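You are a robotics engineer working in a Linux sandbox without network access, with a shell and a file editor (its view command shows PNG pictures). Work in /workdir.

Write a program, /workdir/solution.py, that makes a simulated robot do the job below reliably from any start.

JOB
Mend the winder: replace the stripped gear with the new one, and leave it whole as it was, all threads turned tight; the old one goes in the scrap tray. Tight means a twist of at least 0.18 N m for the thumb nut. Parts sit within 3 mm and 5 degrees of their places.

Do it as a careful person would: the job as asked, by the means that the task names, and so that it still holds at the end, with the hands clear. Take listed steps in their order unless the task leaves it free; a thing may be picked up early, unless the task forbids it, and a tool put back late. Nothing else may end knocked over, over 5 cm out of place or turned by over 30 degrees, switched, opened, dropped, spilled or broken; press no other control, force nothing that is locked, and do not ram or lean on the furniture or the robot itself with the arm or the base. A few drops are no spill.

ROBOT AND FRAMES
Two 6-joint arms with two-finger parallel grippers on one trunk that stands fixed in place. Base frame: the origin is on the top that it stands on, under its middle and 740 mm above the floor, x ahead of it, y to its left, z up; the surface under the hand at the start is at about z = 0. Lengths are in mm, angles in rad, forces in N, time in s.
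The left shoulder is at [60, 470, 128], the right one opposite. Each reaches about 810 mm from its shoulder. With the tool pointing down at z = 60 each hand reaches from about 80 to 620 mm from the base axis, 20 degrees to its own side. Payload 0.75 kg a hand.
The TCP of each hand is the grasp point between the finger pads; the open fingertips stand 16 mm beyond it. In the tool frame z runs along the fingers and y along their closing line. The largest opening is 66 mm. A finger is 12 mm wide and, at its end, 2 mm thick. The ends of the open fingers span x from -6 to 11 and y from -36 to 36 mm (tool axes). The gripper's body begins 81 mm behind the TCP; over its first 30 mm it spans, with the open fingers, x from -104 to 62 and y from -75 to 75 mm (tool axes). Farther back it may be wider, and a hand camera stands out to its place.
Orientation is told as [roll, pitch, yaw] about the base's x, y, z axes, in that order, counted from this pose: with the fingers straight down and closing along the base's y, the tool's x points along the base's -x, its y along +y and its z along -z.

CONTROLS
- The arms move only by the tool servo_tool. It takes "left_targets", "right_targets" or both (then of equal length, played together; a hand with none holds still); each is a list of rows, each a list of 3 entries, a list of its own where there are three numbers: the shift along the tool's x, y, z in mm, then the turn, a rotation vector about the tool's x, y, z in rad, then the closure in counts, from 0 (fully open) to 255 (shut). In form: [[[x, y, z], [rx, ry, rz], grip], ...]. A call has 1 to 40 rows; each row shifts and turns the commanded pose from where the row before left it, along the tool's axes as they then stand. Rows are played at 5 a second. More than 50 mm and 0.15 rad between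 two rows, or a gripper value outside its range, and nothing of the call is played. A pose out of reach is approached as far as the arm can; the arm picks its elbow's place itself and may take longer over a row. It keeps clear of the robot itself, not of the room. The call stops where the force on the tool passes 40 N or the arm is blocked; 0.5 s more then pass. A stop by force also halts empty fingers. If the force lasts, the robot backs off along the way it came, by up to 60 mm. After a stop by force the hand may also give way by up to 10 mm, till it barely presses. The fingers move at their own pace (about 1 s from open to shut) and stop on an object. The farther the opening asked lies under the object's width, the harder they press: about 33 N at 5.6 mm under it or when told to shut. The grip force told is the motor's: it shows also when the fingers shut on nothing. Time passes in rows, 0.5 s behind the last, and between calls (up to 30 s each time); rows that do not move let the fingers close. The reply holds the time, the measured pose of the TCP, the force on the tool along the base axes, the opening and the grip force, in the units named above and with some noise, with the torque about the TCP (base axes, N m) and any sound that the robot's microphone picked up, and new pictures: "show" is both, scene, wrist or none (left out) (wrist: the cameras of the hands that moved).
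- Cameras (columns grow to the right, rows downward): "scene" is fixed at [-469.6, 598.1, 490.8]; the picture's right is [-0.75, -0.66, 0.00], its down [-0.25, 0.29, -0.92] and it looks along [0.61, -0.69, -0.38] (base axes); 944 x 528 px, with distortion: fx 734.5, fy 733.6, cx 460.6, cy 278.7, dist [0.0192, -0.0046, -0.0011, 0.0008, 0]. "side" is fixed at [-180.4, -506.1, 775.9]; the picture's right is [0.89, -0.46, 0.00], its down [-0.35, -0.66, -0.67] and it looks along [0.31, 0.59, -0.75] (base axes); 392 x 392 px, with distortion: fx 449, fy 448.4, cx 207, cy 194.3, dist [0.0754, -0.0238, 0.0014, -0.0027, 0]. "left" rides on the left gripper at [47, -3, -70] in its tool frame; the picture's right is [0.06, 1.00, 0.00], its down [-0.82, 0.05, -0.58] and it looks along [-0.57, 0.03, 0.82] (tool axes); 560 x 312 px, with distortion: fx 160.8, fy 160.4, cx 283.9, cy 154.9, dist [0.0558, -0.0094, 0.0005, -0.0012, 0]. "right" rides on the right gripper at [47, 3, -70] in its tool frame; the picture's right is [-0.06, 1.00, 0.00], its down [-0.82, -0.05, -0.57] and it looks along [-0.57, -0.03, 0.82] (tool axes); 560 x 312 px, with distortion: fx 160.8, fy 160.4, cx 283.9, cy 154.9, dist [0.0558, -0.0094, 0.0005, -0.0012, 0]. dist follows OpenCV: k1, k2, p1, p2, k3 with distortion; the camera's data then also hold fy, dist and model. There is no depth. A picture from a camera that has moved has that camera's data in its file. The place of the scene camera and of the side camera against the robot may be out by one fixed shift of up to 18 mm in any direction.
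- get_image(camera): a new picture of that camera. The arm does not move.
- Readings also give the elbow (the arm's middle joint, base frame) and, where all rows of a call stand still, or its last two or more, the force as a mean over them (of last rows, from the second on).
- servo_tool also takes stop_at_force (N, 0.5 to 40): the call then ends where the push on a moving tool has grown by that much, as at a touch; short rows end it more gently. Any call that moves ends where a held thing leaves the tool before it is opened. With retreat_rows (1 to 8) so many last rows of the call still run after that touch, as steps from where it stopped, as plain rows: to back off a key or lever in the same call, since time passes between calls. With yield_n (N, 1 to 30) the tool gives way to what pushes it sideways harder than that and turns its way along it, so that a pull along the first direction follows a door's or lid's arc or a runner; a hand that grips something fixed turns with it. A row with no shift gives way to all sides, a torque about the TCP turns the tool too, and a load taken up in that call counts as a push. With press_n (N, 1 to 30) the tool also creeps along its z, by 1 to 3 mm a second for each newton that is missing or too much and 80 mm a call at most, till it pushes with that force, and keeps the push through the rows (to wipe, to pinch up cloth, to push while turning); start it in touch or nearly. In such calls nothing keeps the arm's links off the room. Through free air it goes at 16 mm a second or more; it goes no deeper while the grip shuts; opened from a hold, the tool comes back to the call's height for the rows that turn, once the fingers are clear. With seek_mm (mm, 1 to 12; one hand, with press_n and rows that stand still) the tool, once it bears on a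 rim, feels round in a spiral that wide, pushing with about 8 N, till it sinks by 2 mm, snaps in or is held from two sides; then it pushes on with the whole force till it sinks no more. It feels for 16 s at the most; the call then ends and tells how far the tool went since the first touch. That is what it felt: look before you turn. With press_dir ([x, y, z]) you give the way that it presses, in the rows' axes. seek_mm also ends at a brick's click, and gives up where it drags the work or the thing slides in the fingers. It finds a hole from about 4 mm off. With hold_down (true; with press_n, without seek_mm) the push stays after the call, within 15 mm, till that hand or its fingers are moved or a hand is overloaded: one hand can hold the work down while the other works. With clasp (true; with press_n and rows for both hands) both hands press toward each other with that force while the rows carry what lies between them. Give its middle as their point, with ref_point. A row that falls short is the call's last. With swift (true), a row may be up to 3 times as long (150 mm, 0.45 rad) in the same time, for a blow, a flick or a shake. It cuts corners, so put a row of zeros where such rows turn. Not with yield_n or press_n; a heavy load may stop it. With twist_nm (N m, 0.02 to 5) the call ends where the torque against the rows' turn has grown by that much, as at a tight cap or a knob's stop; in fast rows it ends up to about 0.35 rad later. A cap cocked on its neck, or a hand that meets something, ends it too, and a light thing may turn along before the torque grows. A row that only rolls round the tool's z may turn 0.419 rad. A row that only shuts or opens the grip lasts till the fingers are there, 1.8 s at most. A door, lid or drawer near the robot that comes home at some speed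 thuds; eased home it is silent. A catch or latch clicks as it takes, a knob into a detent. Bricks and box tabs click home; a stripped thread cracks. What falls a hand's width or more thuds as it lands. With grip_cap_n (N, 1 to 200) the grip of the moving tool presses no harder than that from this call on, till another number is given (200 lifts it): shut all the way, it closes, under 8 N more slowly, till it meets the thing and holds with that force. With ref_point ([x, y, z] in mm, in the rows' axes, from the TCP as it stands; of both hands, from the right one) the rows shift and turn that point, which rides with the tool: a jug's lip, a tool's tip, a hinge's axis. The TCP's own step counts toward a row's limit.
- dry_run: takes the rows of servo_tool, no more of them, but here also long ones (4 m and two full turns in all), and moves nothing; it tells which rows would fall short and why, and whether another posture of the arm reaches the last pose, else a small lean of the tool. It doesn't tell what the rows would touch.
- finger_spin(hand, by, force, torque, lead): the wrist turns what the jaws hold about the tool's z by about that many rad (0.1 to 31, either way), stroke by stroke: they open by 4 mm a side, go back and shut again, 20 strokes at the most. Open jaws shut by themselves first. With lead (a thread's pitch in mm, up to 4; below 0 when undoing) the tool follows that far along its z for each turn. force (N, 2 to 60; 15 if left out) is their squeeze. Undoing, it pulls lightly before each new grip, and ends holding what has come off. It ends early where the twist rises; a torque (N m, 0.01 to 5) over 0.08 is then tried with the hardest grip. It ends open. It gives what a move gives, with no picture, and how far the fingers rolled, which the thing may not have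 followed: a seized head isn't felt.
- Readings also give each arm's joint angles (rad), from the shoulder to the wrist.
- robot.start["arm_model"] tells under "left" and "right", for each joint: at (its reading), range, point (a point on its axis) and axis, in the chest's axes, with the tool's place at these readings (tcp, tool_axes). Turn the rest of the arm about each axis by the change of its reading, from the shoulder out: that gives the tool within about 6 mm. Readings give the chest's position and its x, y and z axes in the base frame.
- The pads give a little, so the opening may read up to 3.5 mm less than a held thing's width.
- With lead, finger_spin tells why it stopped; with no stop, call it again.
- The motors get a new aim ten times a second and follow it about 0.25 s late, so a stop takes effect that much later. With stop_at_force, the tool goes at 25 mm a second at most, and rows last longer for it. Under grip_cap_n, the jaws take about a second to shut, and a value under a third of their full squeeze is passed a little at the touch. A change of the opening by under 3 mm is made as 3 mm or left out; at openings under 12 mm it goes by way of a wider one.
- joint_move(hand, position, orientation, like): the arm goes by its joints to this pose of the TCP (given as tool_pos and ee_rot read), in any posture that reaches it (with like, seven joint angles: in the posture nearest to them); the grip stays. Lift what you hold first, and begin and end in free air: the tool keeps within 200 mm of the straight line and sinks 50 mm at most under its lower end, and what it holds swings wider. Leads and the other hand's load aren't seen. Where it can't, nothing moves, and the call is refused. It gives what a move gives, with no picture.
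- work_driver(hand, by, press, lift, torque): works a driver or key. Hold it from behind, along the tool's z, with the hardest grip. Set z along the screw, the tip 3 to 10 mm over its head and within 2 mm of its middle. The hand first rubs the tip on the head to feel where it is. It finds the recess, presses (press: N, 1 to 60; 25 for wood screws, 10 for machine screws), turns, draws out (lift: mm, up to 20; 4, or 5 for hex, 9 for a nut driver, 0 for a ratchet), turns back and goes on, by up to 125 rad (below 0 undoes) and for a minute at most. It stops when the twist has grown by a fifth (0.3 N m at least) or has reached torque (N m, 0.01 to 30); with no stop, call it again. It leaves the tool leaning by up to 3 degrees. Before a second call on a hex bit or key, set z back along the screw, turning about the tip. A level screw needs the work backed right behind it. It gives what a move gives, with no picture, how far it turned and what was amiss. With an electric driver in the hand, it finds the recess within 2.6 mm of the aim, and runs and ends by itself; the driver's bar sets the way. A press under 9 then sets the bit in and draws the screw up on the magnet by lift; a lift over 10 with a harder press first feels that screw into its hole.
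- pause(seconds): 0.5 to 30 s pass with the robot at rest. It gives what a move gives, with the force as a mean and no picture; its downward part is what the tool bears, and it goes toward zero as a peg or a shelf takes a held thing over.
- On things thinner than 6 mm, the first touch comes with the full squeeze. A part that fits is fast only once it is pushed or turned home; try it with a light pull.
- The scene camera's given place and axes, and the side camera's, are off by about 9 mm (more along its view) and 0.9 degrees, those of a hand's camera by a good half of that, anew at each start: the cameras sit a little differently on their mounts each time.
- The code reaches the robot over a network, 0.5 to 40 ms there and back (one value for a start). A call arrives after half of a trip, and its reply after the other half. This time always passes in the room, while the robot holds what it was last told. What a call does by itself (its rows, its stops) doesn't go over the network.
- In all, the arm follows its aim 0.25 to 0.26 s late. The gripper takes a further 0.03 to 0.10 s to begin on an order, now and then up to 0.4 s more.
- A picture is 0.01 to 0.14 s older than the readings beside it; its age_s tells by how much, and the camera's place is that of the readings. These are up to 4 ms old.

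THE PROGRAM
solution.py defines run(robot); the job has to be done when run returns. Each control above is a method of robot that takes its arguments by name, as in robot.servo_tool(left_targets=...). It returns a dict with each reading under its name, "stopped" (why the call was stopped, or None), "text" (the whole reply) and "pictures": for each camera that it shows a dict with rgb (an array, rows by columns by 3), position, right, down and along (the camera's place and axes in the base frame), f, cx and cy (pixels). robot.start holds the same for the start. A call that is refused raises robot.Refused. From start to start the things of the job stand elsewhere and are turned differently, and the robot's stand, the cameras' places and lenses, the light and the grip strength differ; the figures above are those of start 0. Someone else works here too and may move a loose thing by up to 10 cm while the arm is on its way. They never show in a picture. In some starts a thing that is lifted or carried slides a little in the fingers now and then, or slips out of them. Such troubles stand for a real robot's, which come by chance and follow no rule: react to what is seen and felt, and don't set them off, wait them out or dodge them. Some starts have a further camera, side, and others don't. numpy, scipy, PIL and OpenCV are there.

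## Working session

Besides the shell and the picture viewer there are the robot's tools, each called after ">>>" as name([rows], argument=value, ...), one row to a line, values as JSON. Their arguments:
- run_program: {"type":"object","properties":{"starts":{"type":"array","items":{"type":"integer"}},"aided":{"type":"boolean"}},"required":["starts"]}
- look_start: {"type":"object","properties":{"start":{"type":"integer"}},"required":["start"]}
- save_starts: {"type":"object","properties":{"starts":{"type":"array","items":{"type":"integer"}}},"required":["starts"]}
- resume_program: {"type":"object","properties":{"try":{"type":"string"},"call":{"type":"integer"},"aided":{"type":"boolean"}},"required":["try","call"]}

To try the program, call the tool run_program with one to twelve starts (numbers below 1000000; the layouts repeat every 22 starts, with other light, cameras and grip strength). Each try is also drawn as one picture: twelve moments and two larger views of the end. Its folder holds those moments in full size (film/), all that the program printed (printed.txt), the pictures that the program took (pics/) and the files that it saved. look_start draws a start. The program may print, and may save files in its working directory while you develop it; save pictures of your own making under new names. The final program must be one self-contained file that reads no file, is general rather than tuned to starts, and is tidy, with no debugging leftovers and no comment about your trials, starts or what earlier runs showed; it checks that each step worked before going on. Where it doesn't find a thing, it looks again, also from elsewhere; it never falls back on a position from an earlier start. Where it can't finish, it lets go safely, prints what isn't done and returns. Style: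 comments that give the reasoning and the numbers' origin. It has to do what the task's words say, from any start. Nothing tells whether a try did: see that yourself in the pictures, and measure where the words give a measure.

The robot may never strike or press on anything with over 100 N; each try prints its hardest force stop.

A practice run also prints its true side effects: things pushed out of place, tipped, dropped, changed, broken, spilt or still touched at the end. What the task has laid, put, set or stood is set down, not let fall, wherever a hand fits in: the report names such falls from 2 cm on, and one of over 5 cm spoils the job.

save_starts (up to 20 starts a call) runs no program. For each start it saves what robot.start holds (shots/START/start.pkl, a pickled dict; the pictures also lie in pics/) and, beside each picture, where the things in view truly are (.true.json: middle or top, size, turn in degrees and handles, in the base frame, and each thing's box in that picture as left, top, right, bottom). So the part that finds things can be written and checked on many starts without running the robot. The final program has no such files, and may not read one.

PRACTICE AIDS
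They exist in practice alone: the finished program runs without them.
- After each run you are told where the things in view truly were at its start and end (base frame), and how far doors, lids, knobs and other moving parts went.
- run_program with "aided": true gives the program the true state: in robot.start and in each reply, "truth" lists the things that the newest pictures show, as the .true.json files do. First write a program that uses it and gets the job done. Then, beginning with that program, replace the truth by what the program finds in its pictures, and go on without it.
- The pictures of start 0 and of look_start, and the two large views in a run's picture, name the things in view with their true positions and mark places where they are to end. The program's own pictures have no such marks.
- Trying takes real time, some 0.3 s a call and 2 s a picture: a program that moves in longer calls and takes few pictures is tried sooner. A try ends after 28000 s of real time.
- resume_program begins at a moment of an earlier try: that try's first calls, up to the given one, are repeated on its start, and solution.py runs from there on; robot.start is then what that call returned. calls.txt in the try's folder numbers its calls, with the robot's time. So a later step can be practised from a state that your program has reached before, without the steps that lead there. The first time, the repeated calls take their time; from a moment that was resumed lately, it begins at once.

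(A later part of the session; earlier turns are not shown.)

```bash
cd /workdir; ls; wc -l src/*; cat tools/build.sh; cat /tmp/e0.py; cat src/0_head.py src/a_math.py src/b_shapes.py
```

```text
__pycache__
pics
runs
shots
solution.py
src
start0
tools
    9 src/0_head.py
  103 src/a_math.py
  199 src/b_shapes.py
  236 src/c_parts.py
  183 src/d_vision.py
  354 src/e_arm.py
  124 src/f_look.py
  161 src/g_scene.py
  142 src/h_plan.py
  307 src/i_job.py
  288 src/j_steps.py
 2106 total
#!/bin/sh
# build.sh [experiment]  -> solution.py
cd /workdir; cat src/*.py > solution.py
if [ -n "$1" ]; then cat tools/dev.py "$1" >> solution.py; fi
cp solution.py tools/sol.py; python3 -m py_compile solution.py

"""Replace the stripped gear of a yarn winder.

Cone, crank, thumb nut and cover come off and are laid aside, the old gear goes
into the scrap tray, and the new gear and the other parts go on in reverse order.

The arms are soft and their readings are off by degrees, so the hand cameras do
the measuring: each picture is matched against a model of the winder, which tells
where the hand truly is, and then against the part that is wanted or held.
"""
import itertools
from functools import partial

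import cv2
import numpy as np
from scipy.spatial.transform import Rotation

# ---------------------------------------------------------------- poses

DOWN = np.diag([-1.0, 1.0, -1.0])  # tool axes with the fingers straight down at yaw 0


def rotation(vector):
    return cv2.Rodrigues(np.array(vector, float))[0]


def rotvec(matrix):
    return Rotation.from_matrix(matrix).as_rotvec()


def pose(position=(0, 0, 0), axes=None):
    m = np.eye(4)
    m[:3, 3] = position
    if axes is not None:
        m[:3, :3] = axes
    return m


def inverse(m):
    return pose(-m[:3, :3].T @ m[:3, 3], m[:3, :3].T)


def apply(m, points):
    return np.asarray(points, float) @ m[:3, :3].T + m[:3, 3]


def twist(x):
    """The pose for a shift x[:3] and a turn x[3:]."""
    return pose(x[:3], rotation(x[3:]))


def untwist(m):
    return np.r_[m[:3, 3], rotvec(m[:3, :3])]


def upright(x, y, z, yaw=0.0):
    return pose((x, y, z), rotation((0, 0, yaw)))


def hand_at(x, y, z, yaw=0.0):
    return upright(x, y, z, yaw) @ pose(axes=DOWN)


def raised(m, dz):
    return pose((0, 0, dz)) @ m


def yaw_of(m):
    """Heading of a pose's y axis, which is the closing line of a hand."""
    return np.arctan2(-m[0, 1], m[1, 1])


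def tilt_of(m):
    return np.arccos(np.clip(m[2, 2], -1, 1))


def wrap(angle, period=2 * np.pi):
    return (angle + period / 2) % period - period / 2


def spread(*deviations):
    """A covariance from standard deviations."""
    return np.diag(np.hstack(deviations).astype(float) ** 2)


def carried(changes, m):
    """From small shifts and turns of a pose (rows, in its own axes), those of pose @ m."""
    return np.c_[changes[:, :3] + np.cross(changes[:, 3:], m[:3, 3]), changes[:, 3:]] @ np.kron(np.eye(2), m[:3, :3])


def unit(v):
    return v / (np.linalg.norm(v, axis=-1, keepdims=True) + 1e-12)


def ramp(value, low, high):
    return np.clip((value - low) / (high - low), 0, 1)


def apart(a, b):
    """Distance between two poses as seen from above."""
    return np.hypot(*(a[:2, 3] - b[:2, 3]))


def alike(a, b, shift, turn):
    change = untwist(inverse(a) @ b)
    return np.linalg.norm(change[:3]) < shift and np.linalg.norm(change[3:]) < turn


def backed(hand, distance):
    """A hand's pose drawn back along its fingers."""
    return hand @ pose((0, 0, -distance))


# ---------------------------------------------------------------- solids
# A solid tells which of its edges can be seen from an eye point (as points,
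# tangents and the number of faces seen there), which lines of sight it blocks,
# and how far points are from it. Its cloud is a set of points on its surface.

SPACING = 14  # of a cloud; close enough that no rod fits through with the clearance kept


def _ray_ends(eye, points):
    """Lines of sight, and the share of each that ends just short of its point."""
    d = points - eye
    d = np.where(np.abs(d) < 1e-9, 1e-9, d)
    return d, 1 - 0.8 / np.linalg.norm(d, axis=1)


def _outside(excess):
    """Signed distance, from how far a point lies beyond each pair of faces."""
    return np.linalg.norm(np.maximum(excess, 0), axis=-1) + np.minimum(excess.max(-1), 0)


def _spaced(low, high):
    return np.linspace(low, high, int((high - low) / SPACING) + 2)


class Hull:
    """The convex solid normals . p <= offsets. It only ever blocks the view."""

    colour = None

    def __init__(self, normals, offsets):
        scale = np.linalg.norm(normals, axis=1)
        self.normals = np.array(normals) / scale[:, None]
        self.offsets = np.array(offsets) / scale

    def edges(self, eye):
        return []

    def blocks(self, eye, points, margin):
        d, end = _ray_ends(eye, points)
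        slope = d @ self.normals.T
        slope = np.where(np.abs(slope) < 1e-9, 1e-9, slope)
        t = (self.offsets + margin - self.normals @ eye) / slope
        enter = np.where(slope < 0, t, 0).max(1)
        return enter < np.minimum(np.where(slope > 0, t, 1).min(1), end)


class Box(Hull):
    def __init__(self, x, y, z, colour=None):
        self.lo, self.hi = np.array([x, y, z], float).T
        self.colour, self.top = colour, self.hi[2]
        super().__init__(np.vstack([np.eye(3), -np.eye(3)]), np.r_[self.hi, -self.lo])

    def edges(self, eye):
        found = []
        for a in range(3):
            b, c = (a + 1) % 3, (a + 2) % 3
            n = int(np.clip((self.hi[a] - self.lo[a]) / 4, 1, 40))
            for sb, sc in ((0, 0), (0, 1), (1, 0), (1, 1)):
                p = np.zeros((n, 3))
                p[:, a] = np.linspace(self.lo[a], self.hi[a], n + 2)[1:-1]
                p[:, b], p[:, c] = (self.lo, self.hi)[sb][b], (self.lo, self.hi)[sc][c]
                faces = sum((eye[k] - p[0, k]) * (2 * s - 1) > 0 for k, s in ((b, sb), (c, sc)))
                if faces:
                    found.append((p, np.tile(np.eye(3)[a], (n, 1)), np.full(n, faces)))
        return found

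    def moved(self, shift):
        return Box(*np.c_[self.lo + shift, self.hi + shift], self.colour)

    def distance(self, points):
        return _outside(np.maximum(self.lo - points, points - self.hi))

    def cloud(self):
        grid = np.stack(np.meshgrid(*map(_spaced, self.lo, self.hi)), -1).reshape(-1, 3)
        return grid[self.distance(grid) > -0.01]


class Round:
    """A cylinder or cone along z, of radius r[0] at z[0] and r[1] at z[1]."""

    def __init__(self, r, z, colour=None, at=(0, 0), rims=(True, True), sides=True):
        self.r, self.z = np.broadcast_to(np.array(r, float), 2), np.array(z, float)
        self.centre = np.array([at[0], at[1], 0.0])
        self.colour, self.top, self.rims, self.sides = colour, z[1], rims, sides
        self.flare = (self.r[1] - self.r[0]) / (self.z[1] - self.z[0])

    def edges(self, eye):
        found = []
        for r, z, sign, drawn in zip(self.r, self.z, (-1, 1), self.rims):
            if drawn:
                out, along = ring(int(np.clip(3 * r, 14, 48)))
                p = self.centre + r * out + [0, 0, z]
                faces = (((eye - p) * (out - [0, 0, self.flare])).sum(1) > 0) + int((eye[2] - z) * sign > 0)
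                found.append((p[faces > 0], along[faces > 0], faces[faces > 0]))
        e = eye - self.centre
        cos = (self.r[0] + self.flare * (e[2] - self.z[0])) / (np.hypot(e[0], e[1]) + 1e-9)
        n = int(np.clip((self.z[1] - self.z[0]) / 3, 0, 14))
        if self.sides and abs(cos) < 0.9 and n:
            for sign in (-1, 1):
                a = np.arctan2(e[1], e[0]) + sign * np.arccos(cos)
                ends = self.centre + np.c_[self.r * np.cos(a), self.r * np.sin(a), self.z]
                p = np.linspace(ends[0], ends[1], n + 2)[1:-1]
                found.append((p, np.tile(unit(ends[1] - ends[0]), (n, 1)), np.ones(n)))
        return found

    def blocks(self, eye, points, margin):
        d, end = _ray_ends(eye, points)
        t = (self.z[:, None] + [[-margin], [margin]] - eye[2]) / d[:, 2]
        t0, t1 = np.maximum(t.min(0), 0), np.minimum(t.max(0), end)
        e = (eye - self.centre)[:2]
        r0, dr = self.r[0] + margin + self.flare * (eye[2] - self.z[0]), self.flare * d[:, 2]
        a, b, c = (d[:, :2] ** 2).sum(1) - dr ** 2, d[:, :2] @ e - r0 * dr, e @ e - r0 ** 2
        t = np.array([t0, t1, np.clip(-b / np.where(np.abs(a) < 1e-9, 1e-9, a), t0, t1)])
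        return (t0 < t1) & ((a * t * t + 2 * b * t + c).min(0) < 0)

    def moved(self, shift):
        return Round(self.r, self.z + shift[2], self.colour, self.centre[:2] + shift[:2])

    def distance(self, points):
        p = points - self.centre
        radial = np.hypot(p[..., 0], p[..., 1]) - np.interp(p[..., 2], self.z, self.r)
        return _outside(np.stack([radial, np.abs(p[..., 2] - self.z.mean()) - np.ptp(self.z) / 2], -1))

    def cloud(self):
        return np.vstack([self.centre + np.interp(z, self.z, self.r) * ring(12)[0] + [0, 0, z]
                          for z in _spaced(*self.z)])


class Teeth(Round):
    """The disc of a gear with 20 teeth of module 2.5, and a gap on its x axis."""

    PITCH = 2 * np.pi / 20

    def __init__(self, z, colour):
        super().__init__(24.5, z, colour)  # about half of the ring of teeth is filled

    def edges(self, eye):
        z = self.z[int(eye[2] > self.z.mean())]
        out, along = ring(40)
        points, tangents = [22 * out[::2]], [along[::2]]
        for side in (-1, 1):
            for r, half_width, taper in ((23.8, 2.15, 0.15), (26, 1.5, 0.4)):
                points.append(r * out[1::2] + side * half_width * along[1::2])
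                tangents.append(unit(out[1::2] - side * taper * along[1::2]))
        return [(np.vstack(points) + [0, 0, z], np.vstack(tangents), np.ones(100))]

    def cloud(self):
        return Round(27.5, self.z).cloud()


class Mouth(Round):
    """The rim of a hole in a face that looks up (way 1) or down (way -1)."""

    def __init__(self, r, z, at=(0, 0), way=1):
        super().__init__(r, sorted((z - 0.1 * way, z)), at=at, rims=(way < 0, way > 0), sides=False)
        self.way = way

    def edges(self, eye):
        return [(p, t, np.ones(len(p))) for p, t, _ in super().edges(eye) if (eye[2] - self.top) * self.way > 0]


class Bore(Mouth):
    """The mouth of a hollow shaft. From straight above, the bright pin inside is the clearer edge."""

    def edges(self, eye):
        out, along = ring(16)
        pin = 3 * out + [0, 0, PIN_TOP]
        pin += (eye - self.centre - pin) * (self.top - PIN_TOP) / max(eye[2] - PIN_TOP, 1)  # as it shows in the mouth
        seen = np.hypot(pin[:, 0], pin[:, 1]) < self.r[1] - 0.3
        return [(self.centre + pin[seen], along[seen], np.ones(seen.sum()))] if seen.any() else super().edges(eye)


def ring(n):
    """Outward and tangent directions at n points round the z axis."""
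    a = np.arange(n) * 2 * np.pi / n
    return np.c_[np.cos(a), np.sin(a), 0 * a], np.c_[-np.sin(a), np.cos(a), 0 * a]


def hidden(camera, points, bodies, margin):
    """Which points lie behind one of the bodies, each given as (solids, pose)."""
    mask = np.zeros(len(points), bool)
    for solids, where in bodies:
        back = inverse(where)
        eye, local = apply(back, camera[:3, 3]), apply(back, points)
        for solid in solids:
            mask |= solid.blocks(eye, local, margin)
    return mask


def clearance(points, bodies):
    """The distance from each point to the nearest of the bodies."""
    nearest = np.full(points.shape[:-1], np.inf)
    for solids, where in bodies:
        local = apply(inverse(where), points)
        for solid in solids:
            nearest = np.minimum(nearest, solid.distance(local))
    return nearest
```

```bash
cd /workdir; cat src/c_parts.py src/d_vision.py
```

```text
# ---------------------------------------------------------------- the things
# Sizes are in mm, measured in the hand camera's pictures. The world frame stands
# on the table under the winder's stud, with y towards the crank.

DRIVE_AT, SPINDLE_AT, GUIDE_AT = (0, 60), (0, -45), (28.5, -108)
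PLATE_TOP, PIN_TOP, STUD_TOP, DRIVE_TOP, SPINDLE_TOP = 16, 58, 68, 76, 70
TRAY_FLOOR = 4
THREAD_PITCH = 1.25
PADS = pose((2, 0, 11))  # where the pads bear, in the tool frame


class Thing:
    """Something on the table. `pose` is None while its place is not known.

    `solids` is what the camera sees, `bulk` what the hand must keep away from.
    The first solid has the colour by which the thing is looked for. `rests` are
    the ways it can lie on a level floor, and it looks alike after a turn by `period`.
    """

    def __init__(self, name, solids, bulk=None, period=2 * np.pi):
        self.name, self.solids, self.period = name, solids, period
        self.opaque = solids  # what hides other things
        self.bulk = bulk or [solid for solid in solids if solid.colour]
        self.colour = solids[0].colour
        self.cloud = np.vstack([solid.cloud() for solid in solids if solid.colour])
        self.middle = np.vstack([solid.cloud() for solid in solids if solid.colour == self.colour]).mean(0)
        self.radius = np.linalg.norm(self.cloud - self.middle, axis=1).max()
        self.rests = [np.eye(4)]
        self.pose = self.last_seen = None
        self.landmark = False  # whether it is known well enough to tell where a camera is

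    def lying(self, turn):
        """Its pose on the floor when turned by this rotation vector."""
        axes = rotation(turn)
        return pose((0, 0, -(self.cloud @ axes.T)[:, 2].min()), axes)

    def turned_like(self, where, other):
        """The pose that looks just like `where` and is turned most nearly like `other`."""
        turn = yaw_of(inverse(where) @ other)
        return where @ upright(0, 0, 0, turn - (wrap(turn, self.period) if self.period else 0))

    def seen_at(self, where):
        self.pose = self.last_seen = where


class Part(Thing):
    """A part of the winder. Its frame lies at its foot, on the axis by which it is fitted.

    Its foot is free of the shafts above the height `free`, and its bore meets them at
    `entry`. It is gripped where it is `width` thick, the fingertips `tips` above its foot.
    """

    def __init__(self, name, solids, home, free, width, tips, period=2 * np.pi):
        super().__init__(name, solids, period=period)
        self.home, self.tips = home, tips
        self.free = self.entry = free
        self.waists = [((0, 0, tips + 4), width)] * 2  # the round places by which it is held, upright and fallen
        self.play = 16  # of the open fingers round it
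        self.offset = 2  # the middle of the pads is 2 mm off the TCP
        self.leeway = (7, 7, 0.2)  # how far it may slide in the fingers: across them, along them, and in angle
        self.hub_top = max(solid.top for solid in solids if isinstance(solid, Round) and not solid.centre.any())
        self.grip_yaws = np.radians(np.arange(-180, 180, 15))
        self.loyalty = np.inf if period > Teeth.PITCH else 0  # how much merit it is worth to keep its turn
        self.proud = 3  # how far above its place it may be seen when it has been put on
        self.snapped = False  # whether it has been heard to snap home since it was last lifted
        self.fallen = False

    @property
    def waist(self):
        return self.waists[self.fallen][0]

    @property
    def width(self):
        return self.waists[self.fallen][1]

    @property
    def opening(self):
        return min(self.width + self.play, 66)

    def may_fall(self, waist, width, *turns):
        """Note the other ways in which it can lie, and where it is gripped then."""
        self.waists[1] = (waist, width)
        self.rests += [self.lying(turn) for turn in turns]

    def seen_at(self, where):
        super().seen_at(where)
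        self.fallen = bool(where[2, :3] @ self.rests[0][2, :3] < np.cos(0.45))

    def grips(self):
        """Poses of the hand in the part's frame."""
        if self.fallen:
            return list(self.leaning_grips())
        return [hand_at(0, 0, self.tips + 16, yaw) @ pose((-self.offset, 0, 0)) for yaw in self.grip_yaws]

    def leaning_grips(self):
        """Grips on the fallen part: the closing line level, the hand leaning with its camera on top."""
        x, y, z = self.pose[:3, 2]
        floor = apply(self.pose, self.cloud)[:, 2].min()
        yaws = np.arctan2(y, x) + np.arange(0, 2 * np.pi, np.pi / 6 if abs(z) > 0.97 else np.pi)
        for yaw, lean in itertools.product(yaws, np.radians([0, 15, 30, 38, 45, 52])):
            hand = hand_at(*apply(self.pose, self.waist), yaw) @ twist([0, 0, 0, 0, lean, 0]) @ inverse(PADS)
            lowest = apply(hand, finger_cloud(0))[:, 2].min()
            yield inverse(self.pose) @ raised(hand, max(0, floor + 1 - lowest))

    def well_held(self, grasp):
        x, _, z = apply(grasp, (0, 0, self.tips)) - (self.offset, 0, 16)
        return not self.fallen and bool((np.abs([x, z, np.pi - tilt_of(grasp)]) < self.leeway).all())

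    def on_shaft(self, where):
        return apart(where, self.home) < 4 and where[2, 3] < self.entry + 2 and tilt_of(where) < 0.2


def make_frame():
    """The winder without its loose parts: plate, shafts, stud and yarn guide."""
    plate = Box((-57.5, 57.5), (-124.5, 124.5), (0, 14.5), "wood")  # its outline lies under a chamfer
    axles = [Round(6.85, (27, DRIVE_TOP), at=DRIVE_AT, rims=(False, True)),
             Round(6.85, (27, SPINDLE_TOP), at=SPINDLE_AT, rims=(False, True)),
             Round(4, (27, PIN_TOP), rims=(False, False)), Round(3, (PIN_TOP, STUD_TOP), rims=(False, True))]
    bores = [Bore(4, DRIVE_TOP, DRIVE_AT), Bore(4, SPINDLE_TOP, SPINDLE_AT)]
    gears = [Round(36, (PLATE_TOP, 27), at=DRIVE_AT), Round(21, (PLATE_TOP, 27), at=SPINDLE_AT)]
    guide = Round(8, (PLATE_TOP, 142), at=GUIDE_AT)  # as thick as the eye on its top
    board = Box((-57.5, 57.5), (-124.5, 124.5), (0, PLATE_TOP))
    return Thing("winder", [plate] + axles + bores, [board, guide] + axles + gears)


def make_cone():
    solids = [Round((18, 15.2), (15.3, 77.4), "white", rims=(True, False)), Round((15.2, 13.1), (77.4, 81.1), "white"),
              Round(27.1, (12.3, 15.3), "white"), Round(13.3, (0, 12.3), "white")]
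    cone = Part("yarn cone", solids, upright(*SPINDLE_AT, 58), SPINDLE_TOP, 31.5, 54, period=0)
    cone.play, cone.loyalty, cone.proud = 20, 8, 5  # white on white, its height is seen least well
    cone.may_fall((0, 0, 56), 31.5, (0.73, 0, 0), (1.76, 0, 0))  # on its flange, and its foot or its top
    return cone


def make_crank():
    knob = partial(Round, colour="wood", at=(0, 45))
    solids = [Round(11.8, (0, 19.1), "black"), Box((-6.6, 6.6), (9.8, 51), (13.3, 19.1), "black"),
              knob((5, 8.45), (19.1, 23.5), rims=(True, False)), knob((8.45, 9.5), (23.5, 42)),
              knob((9.5, 6), (42, 47.5), rims=(False, True))]
    crank = Part("crank", solids, upright(*DRIVE_AT, 64), DRIVE_TOP, 23.8, 4.5)
    crank.grip_yaws = np.radians([-105, -90, -75, 75, 90, 105])  # across its arm
    crank.rests = [crank.lying((-0.3, 0, 0))]  # it cannot stand on its hub, but leans on its arm
    crank.may_fall((0, 45, 33), 18.5, (0, 1.57, 0), (0, -1.57, 0), (2.64, 0, 0))
    return crank


def make_nut():
    solids = [Round(13.1, (0, 11.8), "yellow"), Mouth(4.1, 11.8), Mouth(4.1, 0, way=-1)]
    nut = Part("thumb nut", solids, upright(0, 0, 58.4), STUD_TOP, 26.4, 3.5, period=0)
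    nut.play, nut.offset, nut.leeway = 14, 0, (2.2, 4, 0.1)  # it has to lie on the axis of the wrist
    nut.may_fall((0, 0, 5.9), 26.4, (1.57, 0, 0))  # upside down it looks no different
    return nut


def make_cover():
    solids = [Box((-43.95, 43.95), (-74, 104), (0, 27.2), "teal"), Round(13.3, (27.2, 42.1), "teal"),
              Mouth(4.2, 42.1), Mouth(8.3, 27.2, DRIVE_AT), Mouth(8.3, 27.2, SPINDLE_AT)]
    cover = Part("cover", solids, upright(0, 0, 16.3), DRIVE_TOP, 26.6, 30.5)
    cover.entry = DRIVE_TOP - 23  # it is hollow up to its lid
    cover.may_fall((0, 0, 36), 26.6, (0, 1.57, 0), (0, -1.57, 0))
    return cover


def make_gear(name, colour):
    solids = [Teeth((0, 9), colour), Round(11, (9, 21.5), colour), Mouth(4.2, 21.5), Mouth(4.2, 0, way=-1)]
    gear = Part(name, solids, upright(0, 0, 18), STUD_TOP, 22, 12.5, period=Teeth.PITCH)
    gear.may_fall((0, 0, 4.5), 54, (1.57, 0, 0), (2.5, 0, 0), (np.pi, 0, 0))
    return gear


def make_tray():
    walls = [Box((s * 48.5 - 1.5, s * 48.5 + 1.5), (-60, 60), (0, 22)) for s in (-1, 1)]
    walls += [Box((-50, 50), (s * 58.5 - 1.5, s * 58.5 + 1.5), (0, 22)) for s in (-1, 1)]
    floor = Box((-50, 50), (-60, 60), (0, TRAY_FLOOR))
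    tray = Thing("scrap tray", [Box((-49, 49), (-59, 59), (0, 22), "red")], walls + [floor], np.pi)
    tray.opaque = tray.bulk
    return tray


def make_leaflet():
    """An A3 sheet on a stand, known by its picture of the winder. Its x runs up the sheet."""
    solids = [Box((24, 76), (-145, -40), (0.1, 0.2), "teal"), Box((16, 85), (-175, -27), (0, 0.1), "wood"),
              Box((0, 297), (-210, 210), (-2, 0))]
    leaflet = Thing("leaflet", solids, [Box((0, 297), (-210, 210), (-110, 0))])
    leaflet.rests = [pose(axes=rotation((0, -np.radians(62), 0)))]
    return leaflet


def robot_bodies(base):
    """The trunk with its leaning pole, and round each arm's foot the column where its hand cannot go."""
    feet = [Round(55, (0, 50)), Round(45, (50, 120))]
    for y in (-470, 470):
        feet += [Round(105, (0, 20), at=(60, y)), Round(95, (20, 450), at=(60, y))]
    pole = pose((0, 0, 100), rotation((0, -0.38, 0)))
    return [(feet, base), ([Round(25, (0, 500))], base @ pole)]


def finger_solids(width):
    """The fingers and their knuckles in the tool frame, at this opening."""
    solids = []
    for s in (-1, 1):
        inner, far = ([0, -s, -0.1], -width / 2 - 1.6), ([-1, 0, 0.363], 6.7)
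        finger = [inner, far, ([0, s, 0.44], width / 2 + 8.9), ([1, 0, 0.197], 12.2), ([0, 0, 1], 16)]
        knuckle = [inner, far, ([1, 0, 0], 16), ([0, 0, 1], -18)]
        solids += [Hull(*zip(*finger)), Hull(*zip(*knuckle))]
    return solids


def finger_edges(width):
    """Points and tangents, in the tool frame, on each finger's back, both sides of its pad, and its end."""
    points, tangents = [], []
    for s in (-1, 1):
        half = s * width / 2
        for tip, way, lengths in (((9, half + 1.87 * s, 16), (0.197, 0.44 * s, -1), np.linspace(2, 34, 12)),
                                  ((-0.9, half, 16), (-0.363, 0.1 * s, -1), np.linspace(2, 50, 14)),
                                  ((8.7, half + 0.35 * s, 16), (-0.36, 0.097 * s, -1), np.linspace(16, 50, 10)),
                                  ((0, half, 16), (1, 0, 0), np.linspace(1, 6, 3))):
            points.append(tip + np.outer(lengths, way))
            tangents.append(np.tile(way, (len(lengths), 1)))
    return np.vstack(points), np.vstack(tangents)


def finger_cloud(width):
    """Points on the fingers in the tool frame. They widen from the tip as in finger_edges."""
    points = []
    for up in (0, 6, 14, 24, 36, 50, 65, 81):
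        inner, outer = width / 2 + 0.1 * up, width / 2 + min(2 + 0.44 * up, 33)
        for x in np.linspace(-2 - 0.363 * up, 10 + 0.197 * up, 2 + up // 20):
            points += [(x, s * y, 16 - up) for s in (-1, 1) for y in (inner, outer)]
    return np.array(points)


# Within the bounds that the robot's description gives, the gripper is a cross: the rail of
# the fingers and a camera on either side of it. The wrist stands above them.
HAND_CLOUD = np.vstack([Box((-30, 30), (-75, 75), (-116, -81)).cloud(), Box((30, 64), (-16, 16), (-104, -64)).cloud(),
                        Box((-104, -30), (-28, 28), (-160, -105)).cloud(), Round(48, (-230, -125)).cloud()])
# ---------------------------------------------------------------- pictures

GOOD_MATCH, SURE_MATCH = 0.5, 0.72  # shares of an outline that lie on edges; chance gives about a quarter


class Shot:
    """One picture with its lens. `camera` is the camera's pose in the world."""

    def __init__(self, picture):
        self.image = picture["rgb"].astype(np.float32)
        self.size = np.array(self.image.shape[1::-1])
        self.focal = np.array([picture["f"], picture.get("fy", picture["f"])], float)
        self.centre = np.array([picture["cx"], picture["cy"]], float)
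        self.dist = np.array(picture.get("dist", np.zeros(5)), float)
        axes = np.stack([picture["right"], picture["down"], picture["along"]], 1)
        self.told = pose(picture["position"], Rotation.from_matrix(axes).as_matrix())
        self.camera = self.told
        self.fixed = False  # whether the winder's outline has confirmed the camera's pose

    def project(self, points):
        """Pixels of points in the camera's frame; far outside for those out of view."""
        z = points[..., 2]
        x, y = points[..., 0] / np.maximum(z, 1e-3), points[..., 1] / np.maximum(z, 1e-3)
        r = np.minimum(x * x + y * y, 5.0)
        k1, k2, p1, p2, k3 = self.dist
        g = 1 + r * (k1 + r * (k2 + r * k3))
        bent = np.stack([x * g + 2 * p1 * x * y + p2 * (r + 2 * x * x),
                         y * g + p1 * (r + 2 * y * y) + 2 * p2 * x * y], -1)
        return np.where((z > 5)[..., None], np.clip(bent * self.focal + self.centre, -1e4, 1e4), -1e4)

    def pixels(self, points):
        return self.project(apply(inverse(self.camera), points))

    def rays(self):
        """The direction in the world of each pixel's line of sight."""
        uv = np.stack(np.meshgrid(*map(np.arange, self.size)), -1).astype(float)
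        flat = cv2.undistortPoints(((uv - self.centre) / self.focal).reshape(-1, 1, 2), np.eye(3), self.dist)
        return unit(np.dstack([flat.reshape(uv.shape), np.ones(uv.shape[:2])])) @ self.camera[:3, :3].T

    def on_plane(self, rays, height):
        """Where lines of sight come down to this height."""
        eye = self.camera[:3, 3]
        return eye + rays * ((height - eye[2]) / np.minimum(rays[..., 2:], -1e-3))

    def inside(self, uv, border=3):
        return ((uv > border) & (uv < self.size - 1 - border)).all(-1)

    def shows(self, points, blockers):
        return self.inside(self.pixels(points)) & ~hidden(self.camera, points, blockers, 0)

    def sample(self, uv, layer=None):
        layer = self.image if layer is None else layer
        uv = np.asarray(uv, np.float32)
        flat = uv.reshape(-1, 2)
        flat = np.vstack([flat, np.zeros((-len(flat) % 512 + 512, 2), np.float32)]).reshape(-1, 512, 2)
        values = cv2.remap(layer, flat, None, cv2.INTER_LINEAR, borderMode=cv2.BORDER_REPLICATE)
        return values.reshape((-1,) + layer.shape[2:])[:uv.size // 2].reshape(uv.shape[:-1] + layer.shape[2:])

    def normals(self, seen_from, points, tangents):
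        """Pixels of edge points and the directions across the edges there."""
        uv = self.project(apply(seen_from, points))
        along = unit(self.project(apply(seen_from, points + 0.1 * tangents)) - uv)
        return uv, np.c_[-along[:, 1], along[:, 0]]

    def find_edges(self, uv, across, reach):
        """Offset and strength of the best colour step within `reach` pixels of each point."""
        s = np.arange(-reach - 1, reach + 1.01, 0.25)
        line = uv[:, None] + s[None, :, None] * across[:, None]
        along = np.c_[-across[:, 1], across[:, 0]][:, None]
        profile = sum(self.sample(line + k * along) for k in (-0.8, 0, 0.8)) / 3
        step = np.linalg.norm(profile[:, 5:] - profile[:, :-5], axis=2)
        s = (s[5:] + s[:-5]) / 2
        peak = (step[:, 1:-1] >= step[:, :-2]) & (step[:, 1:-1] > step[:, 2:])
        merit = np.sqrt(step[:, 1:-1]) * peak * np.exp(-0.5 * (s[1:-1] / reach) ** 2)
        i, k = merit.argmax(1) + 1, np.arange(len(uv))
        a, b, c = step[k, i - 1], step[k, i], step[k, i + 1]
        offset = s[i] + 0.25 * np.clip(0.5 * (a - c) / np.minimum(a - 2 * b + c, -1e-6), -1, 1)
        return offset, b * (merit.max(1) > 0)


def outline(shot, bodies, blockers):
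    """The edges of the bodies that show in the shot: world points, tangents, weights."""
    points, tangents, faces = [np.zeros((0, 3))], [np.zeros((0, 3))], [[]]
    for solids, where in bodies:
        eye = apply(inverse(where), shot.camera[:3, 3])
        for solid in solids:
            for p, t, f in solid.edges(eye):
                points.append(apply(where, p))
                tangents.append(t @ where[:3, :3].T)
                faces.append(f)
    points, tangents, faces = np.vstack(points), np.vstack(tangents), np.concatenate(faces)
    keep = shot.inside(shot.pixels(points))
    keep[keep] = ~(hidden(shot.camera, points[keep], bodies, -0.1)
                   | hidden(shot.camera, points[keep], blockers, 1.5))
    # A crease between two faces of one colour is fainter than a silhouette.
    return points[keep], tangents[keep], np.where(faces[keep] == 1, 1.0, 0.3)


class Fit:
    """A pose found in a picture, its covariance, and the share of the outline that matched."""

    def __init__(self, where, covariance, match, count):
        self.pose, self.covariance, self.match, self.count = where, covariance, match, count


def best_of(fits):
    return max(fits, key=lambda fit: fit.match, default=None)


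def preferred(first, other):
    """The first fit, unless the other is clearly better: among many tries, one is a little better by chance."""
    return other if other.match > first.match + 0.06 else first


def likely_shifts(shot, points, tangents, bounds, steps):
    """Of a grid of shifts, the few that lay an outline best on the picture's edges, as poses."""
    logs = np.log(cv2.GaussianBlur(shot.image, (0, 0), 1.5) + 10)
    across = shot.normals(inverse(shot.camera), points, tangents)[1]
    shifts = np.stack(np.meshgrid(*[np.arange(-b, b + 0.1, s) for b, s in zip(bounds, steps)]), -1).reshape(-1, 3)
    uv = shot.pixels(points + shifts[:, None])
    contrast = np.abs(shot.sample(uv + 2 * across, logs) - shot.sample(uv - 2 * across, logs)).max(2)
    merits = np.minimum(contrast, 0.3).sum(1)  # many edges count for more than a few strong ones
    for _ in range(6):
        shift = shifts[merits.argmax()]
        merits[np.linalg.norm((shifts - shift) / steps, axis=1) < 3] = 0
        yield pose(shift)


def align(shot, edges_at, start, prior, covariance, reaches):
    """Move a pose until its outline lies on the picture's edges.

    edges_at(pose) gives the outline in the world. The pose is held near `prior`
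    by `covariance`, which is told in the pose's own axes.
    """
    where, stiffness = start, np.linalg.inv(covariance)
    information, to_camera = stiffness, inverse(shot.camera)
    match, count = 0.0, 0
    for reach in reaches:
        points, tangents, weights = edges_at(where)
        if len(points) < 20:
            return Fit(prior, covariance, 0.0, 0)
        uv, across = shot.normals(to_camera, points, tangents)
        offset, strength = shot.find_edges(uv, across, reach)
        goal, local = uv + offset[:, None] * across, apply(inverse(where), points)
        trust = weights * np.clip((strength - 4) / 20, 0, 1)  # grain makes steps of about 4 grey levels
        for _ in range(3):
            def miss(m):
                return ((shot.project(apply(to_camera @ m, local)) - goal) * across).sum(1)
            r = miss(where)
            slope = np.stack([(miss(where @ twist(d)) - r) / d.sum()
                              for d in np.diag([1e-2] * 3 + [1e-4] * 3)], 1)
            # Neighbouring points err alike, so each counts as good to only 0.6 pixel.
            w = trust / (1 + (r / (0.4 * reach)) ** 2) ** 2 / 0.6 ** 2
            information = stiffness + slope.T @ (slope * w[:, None])
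            pull = slope.T @ (w * r) + stiffness @ untwist(inverse(prior) @ where)
            where = where @ twist(-np.linalg.solve(information, pull))
        count = len(points)
        match = (weights * (strength > 6) * (np.abs(miss(where)) < 0.8)).sum() / weights.sum()
    return Fit(where, np.linalg.inv(information), match, count)


def align_thing(shot, thing, start, freedom, blockers):
    """Align a thing's outline. `freedom` lists the shifts and turns by which it may well be off.

    Edges draw the outline only over a few pixels, so a poor match is tried again from these.
    """
    def fit_from(where):
        return align(shot, lambda m: outline(shot, [(thing.solids, m)], blockers),
                     where, where, freedom.T @ freedom, (4, 2.5, 1.5, 1.5))

    steps = [sign * step for step in freedom for sign in (-1.2, 1.2)
             if np.linalg.norm(apply(twist(step), thing.cloud) - thing.cloud, axis=1).max() > 2]
    best = fit_from(start)
    for _ in range(3):
        if best.match > SURE_MATCH:
            break
        fit, start = max(((fit_from(start @ twist(step)), start @ twist(step)) for step in steps),
                         key=lambda pair: pair[0].match)
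        if preferred(best, fit) is fit:
            best = fit
        elif best.match > GOOD_MATCH:
            break
    return best
```

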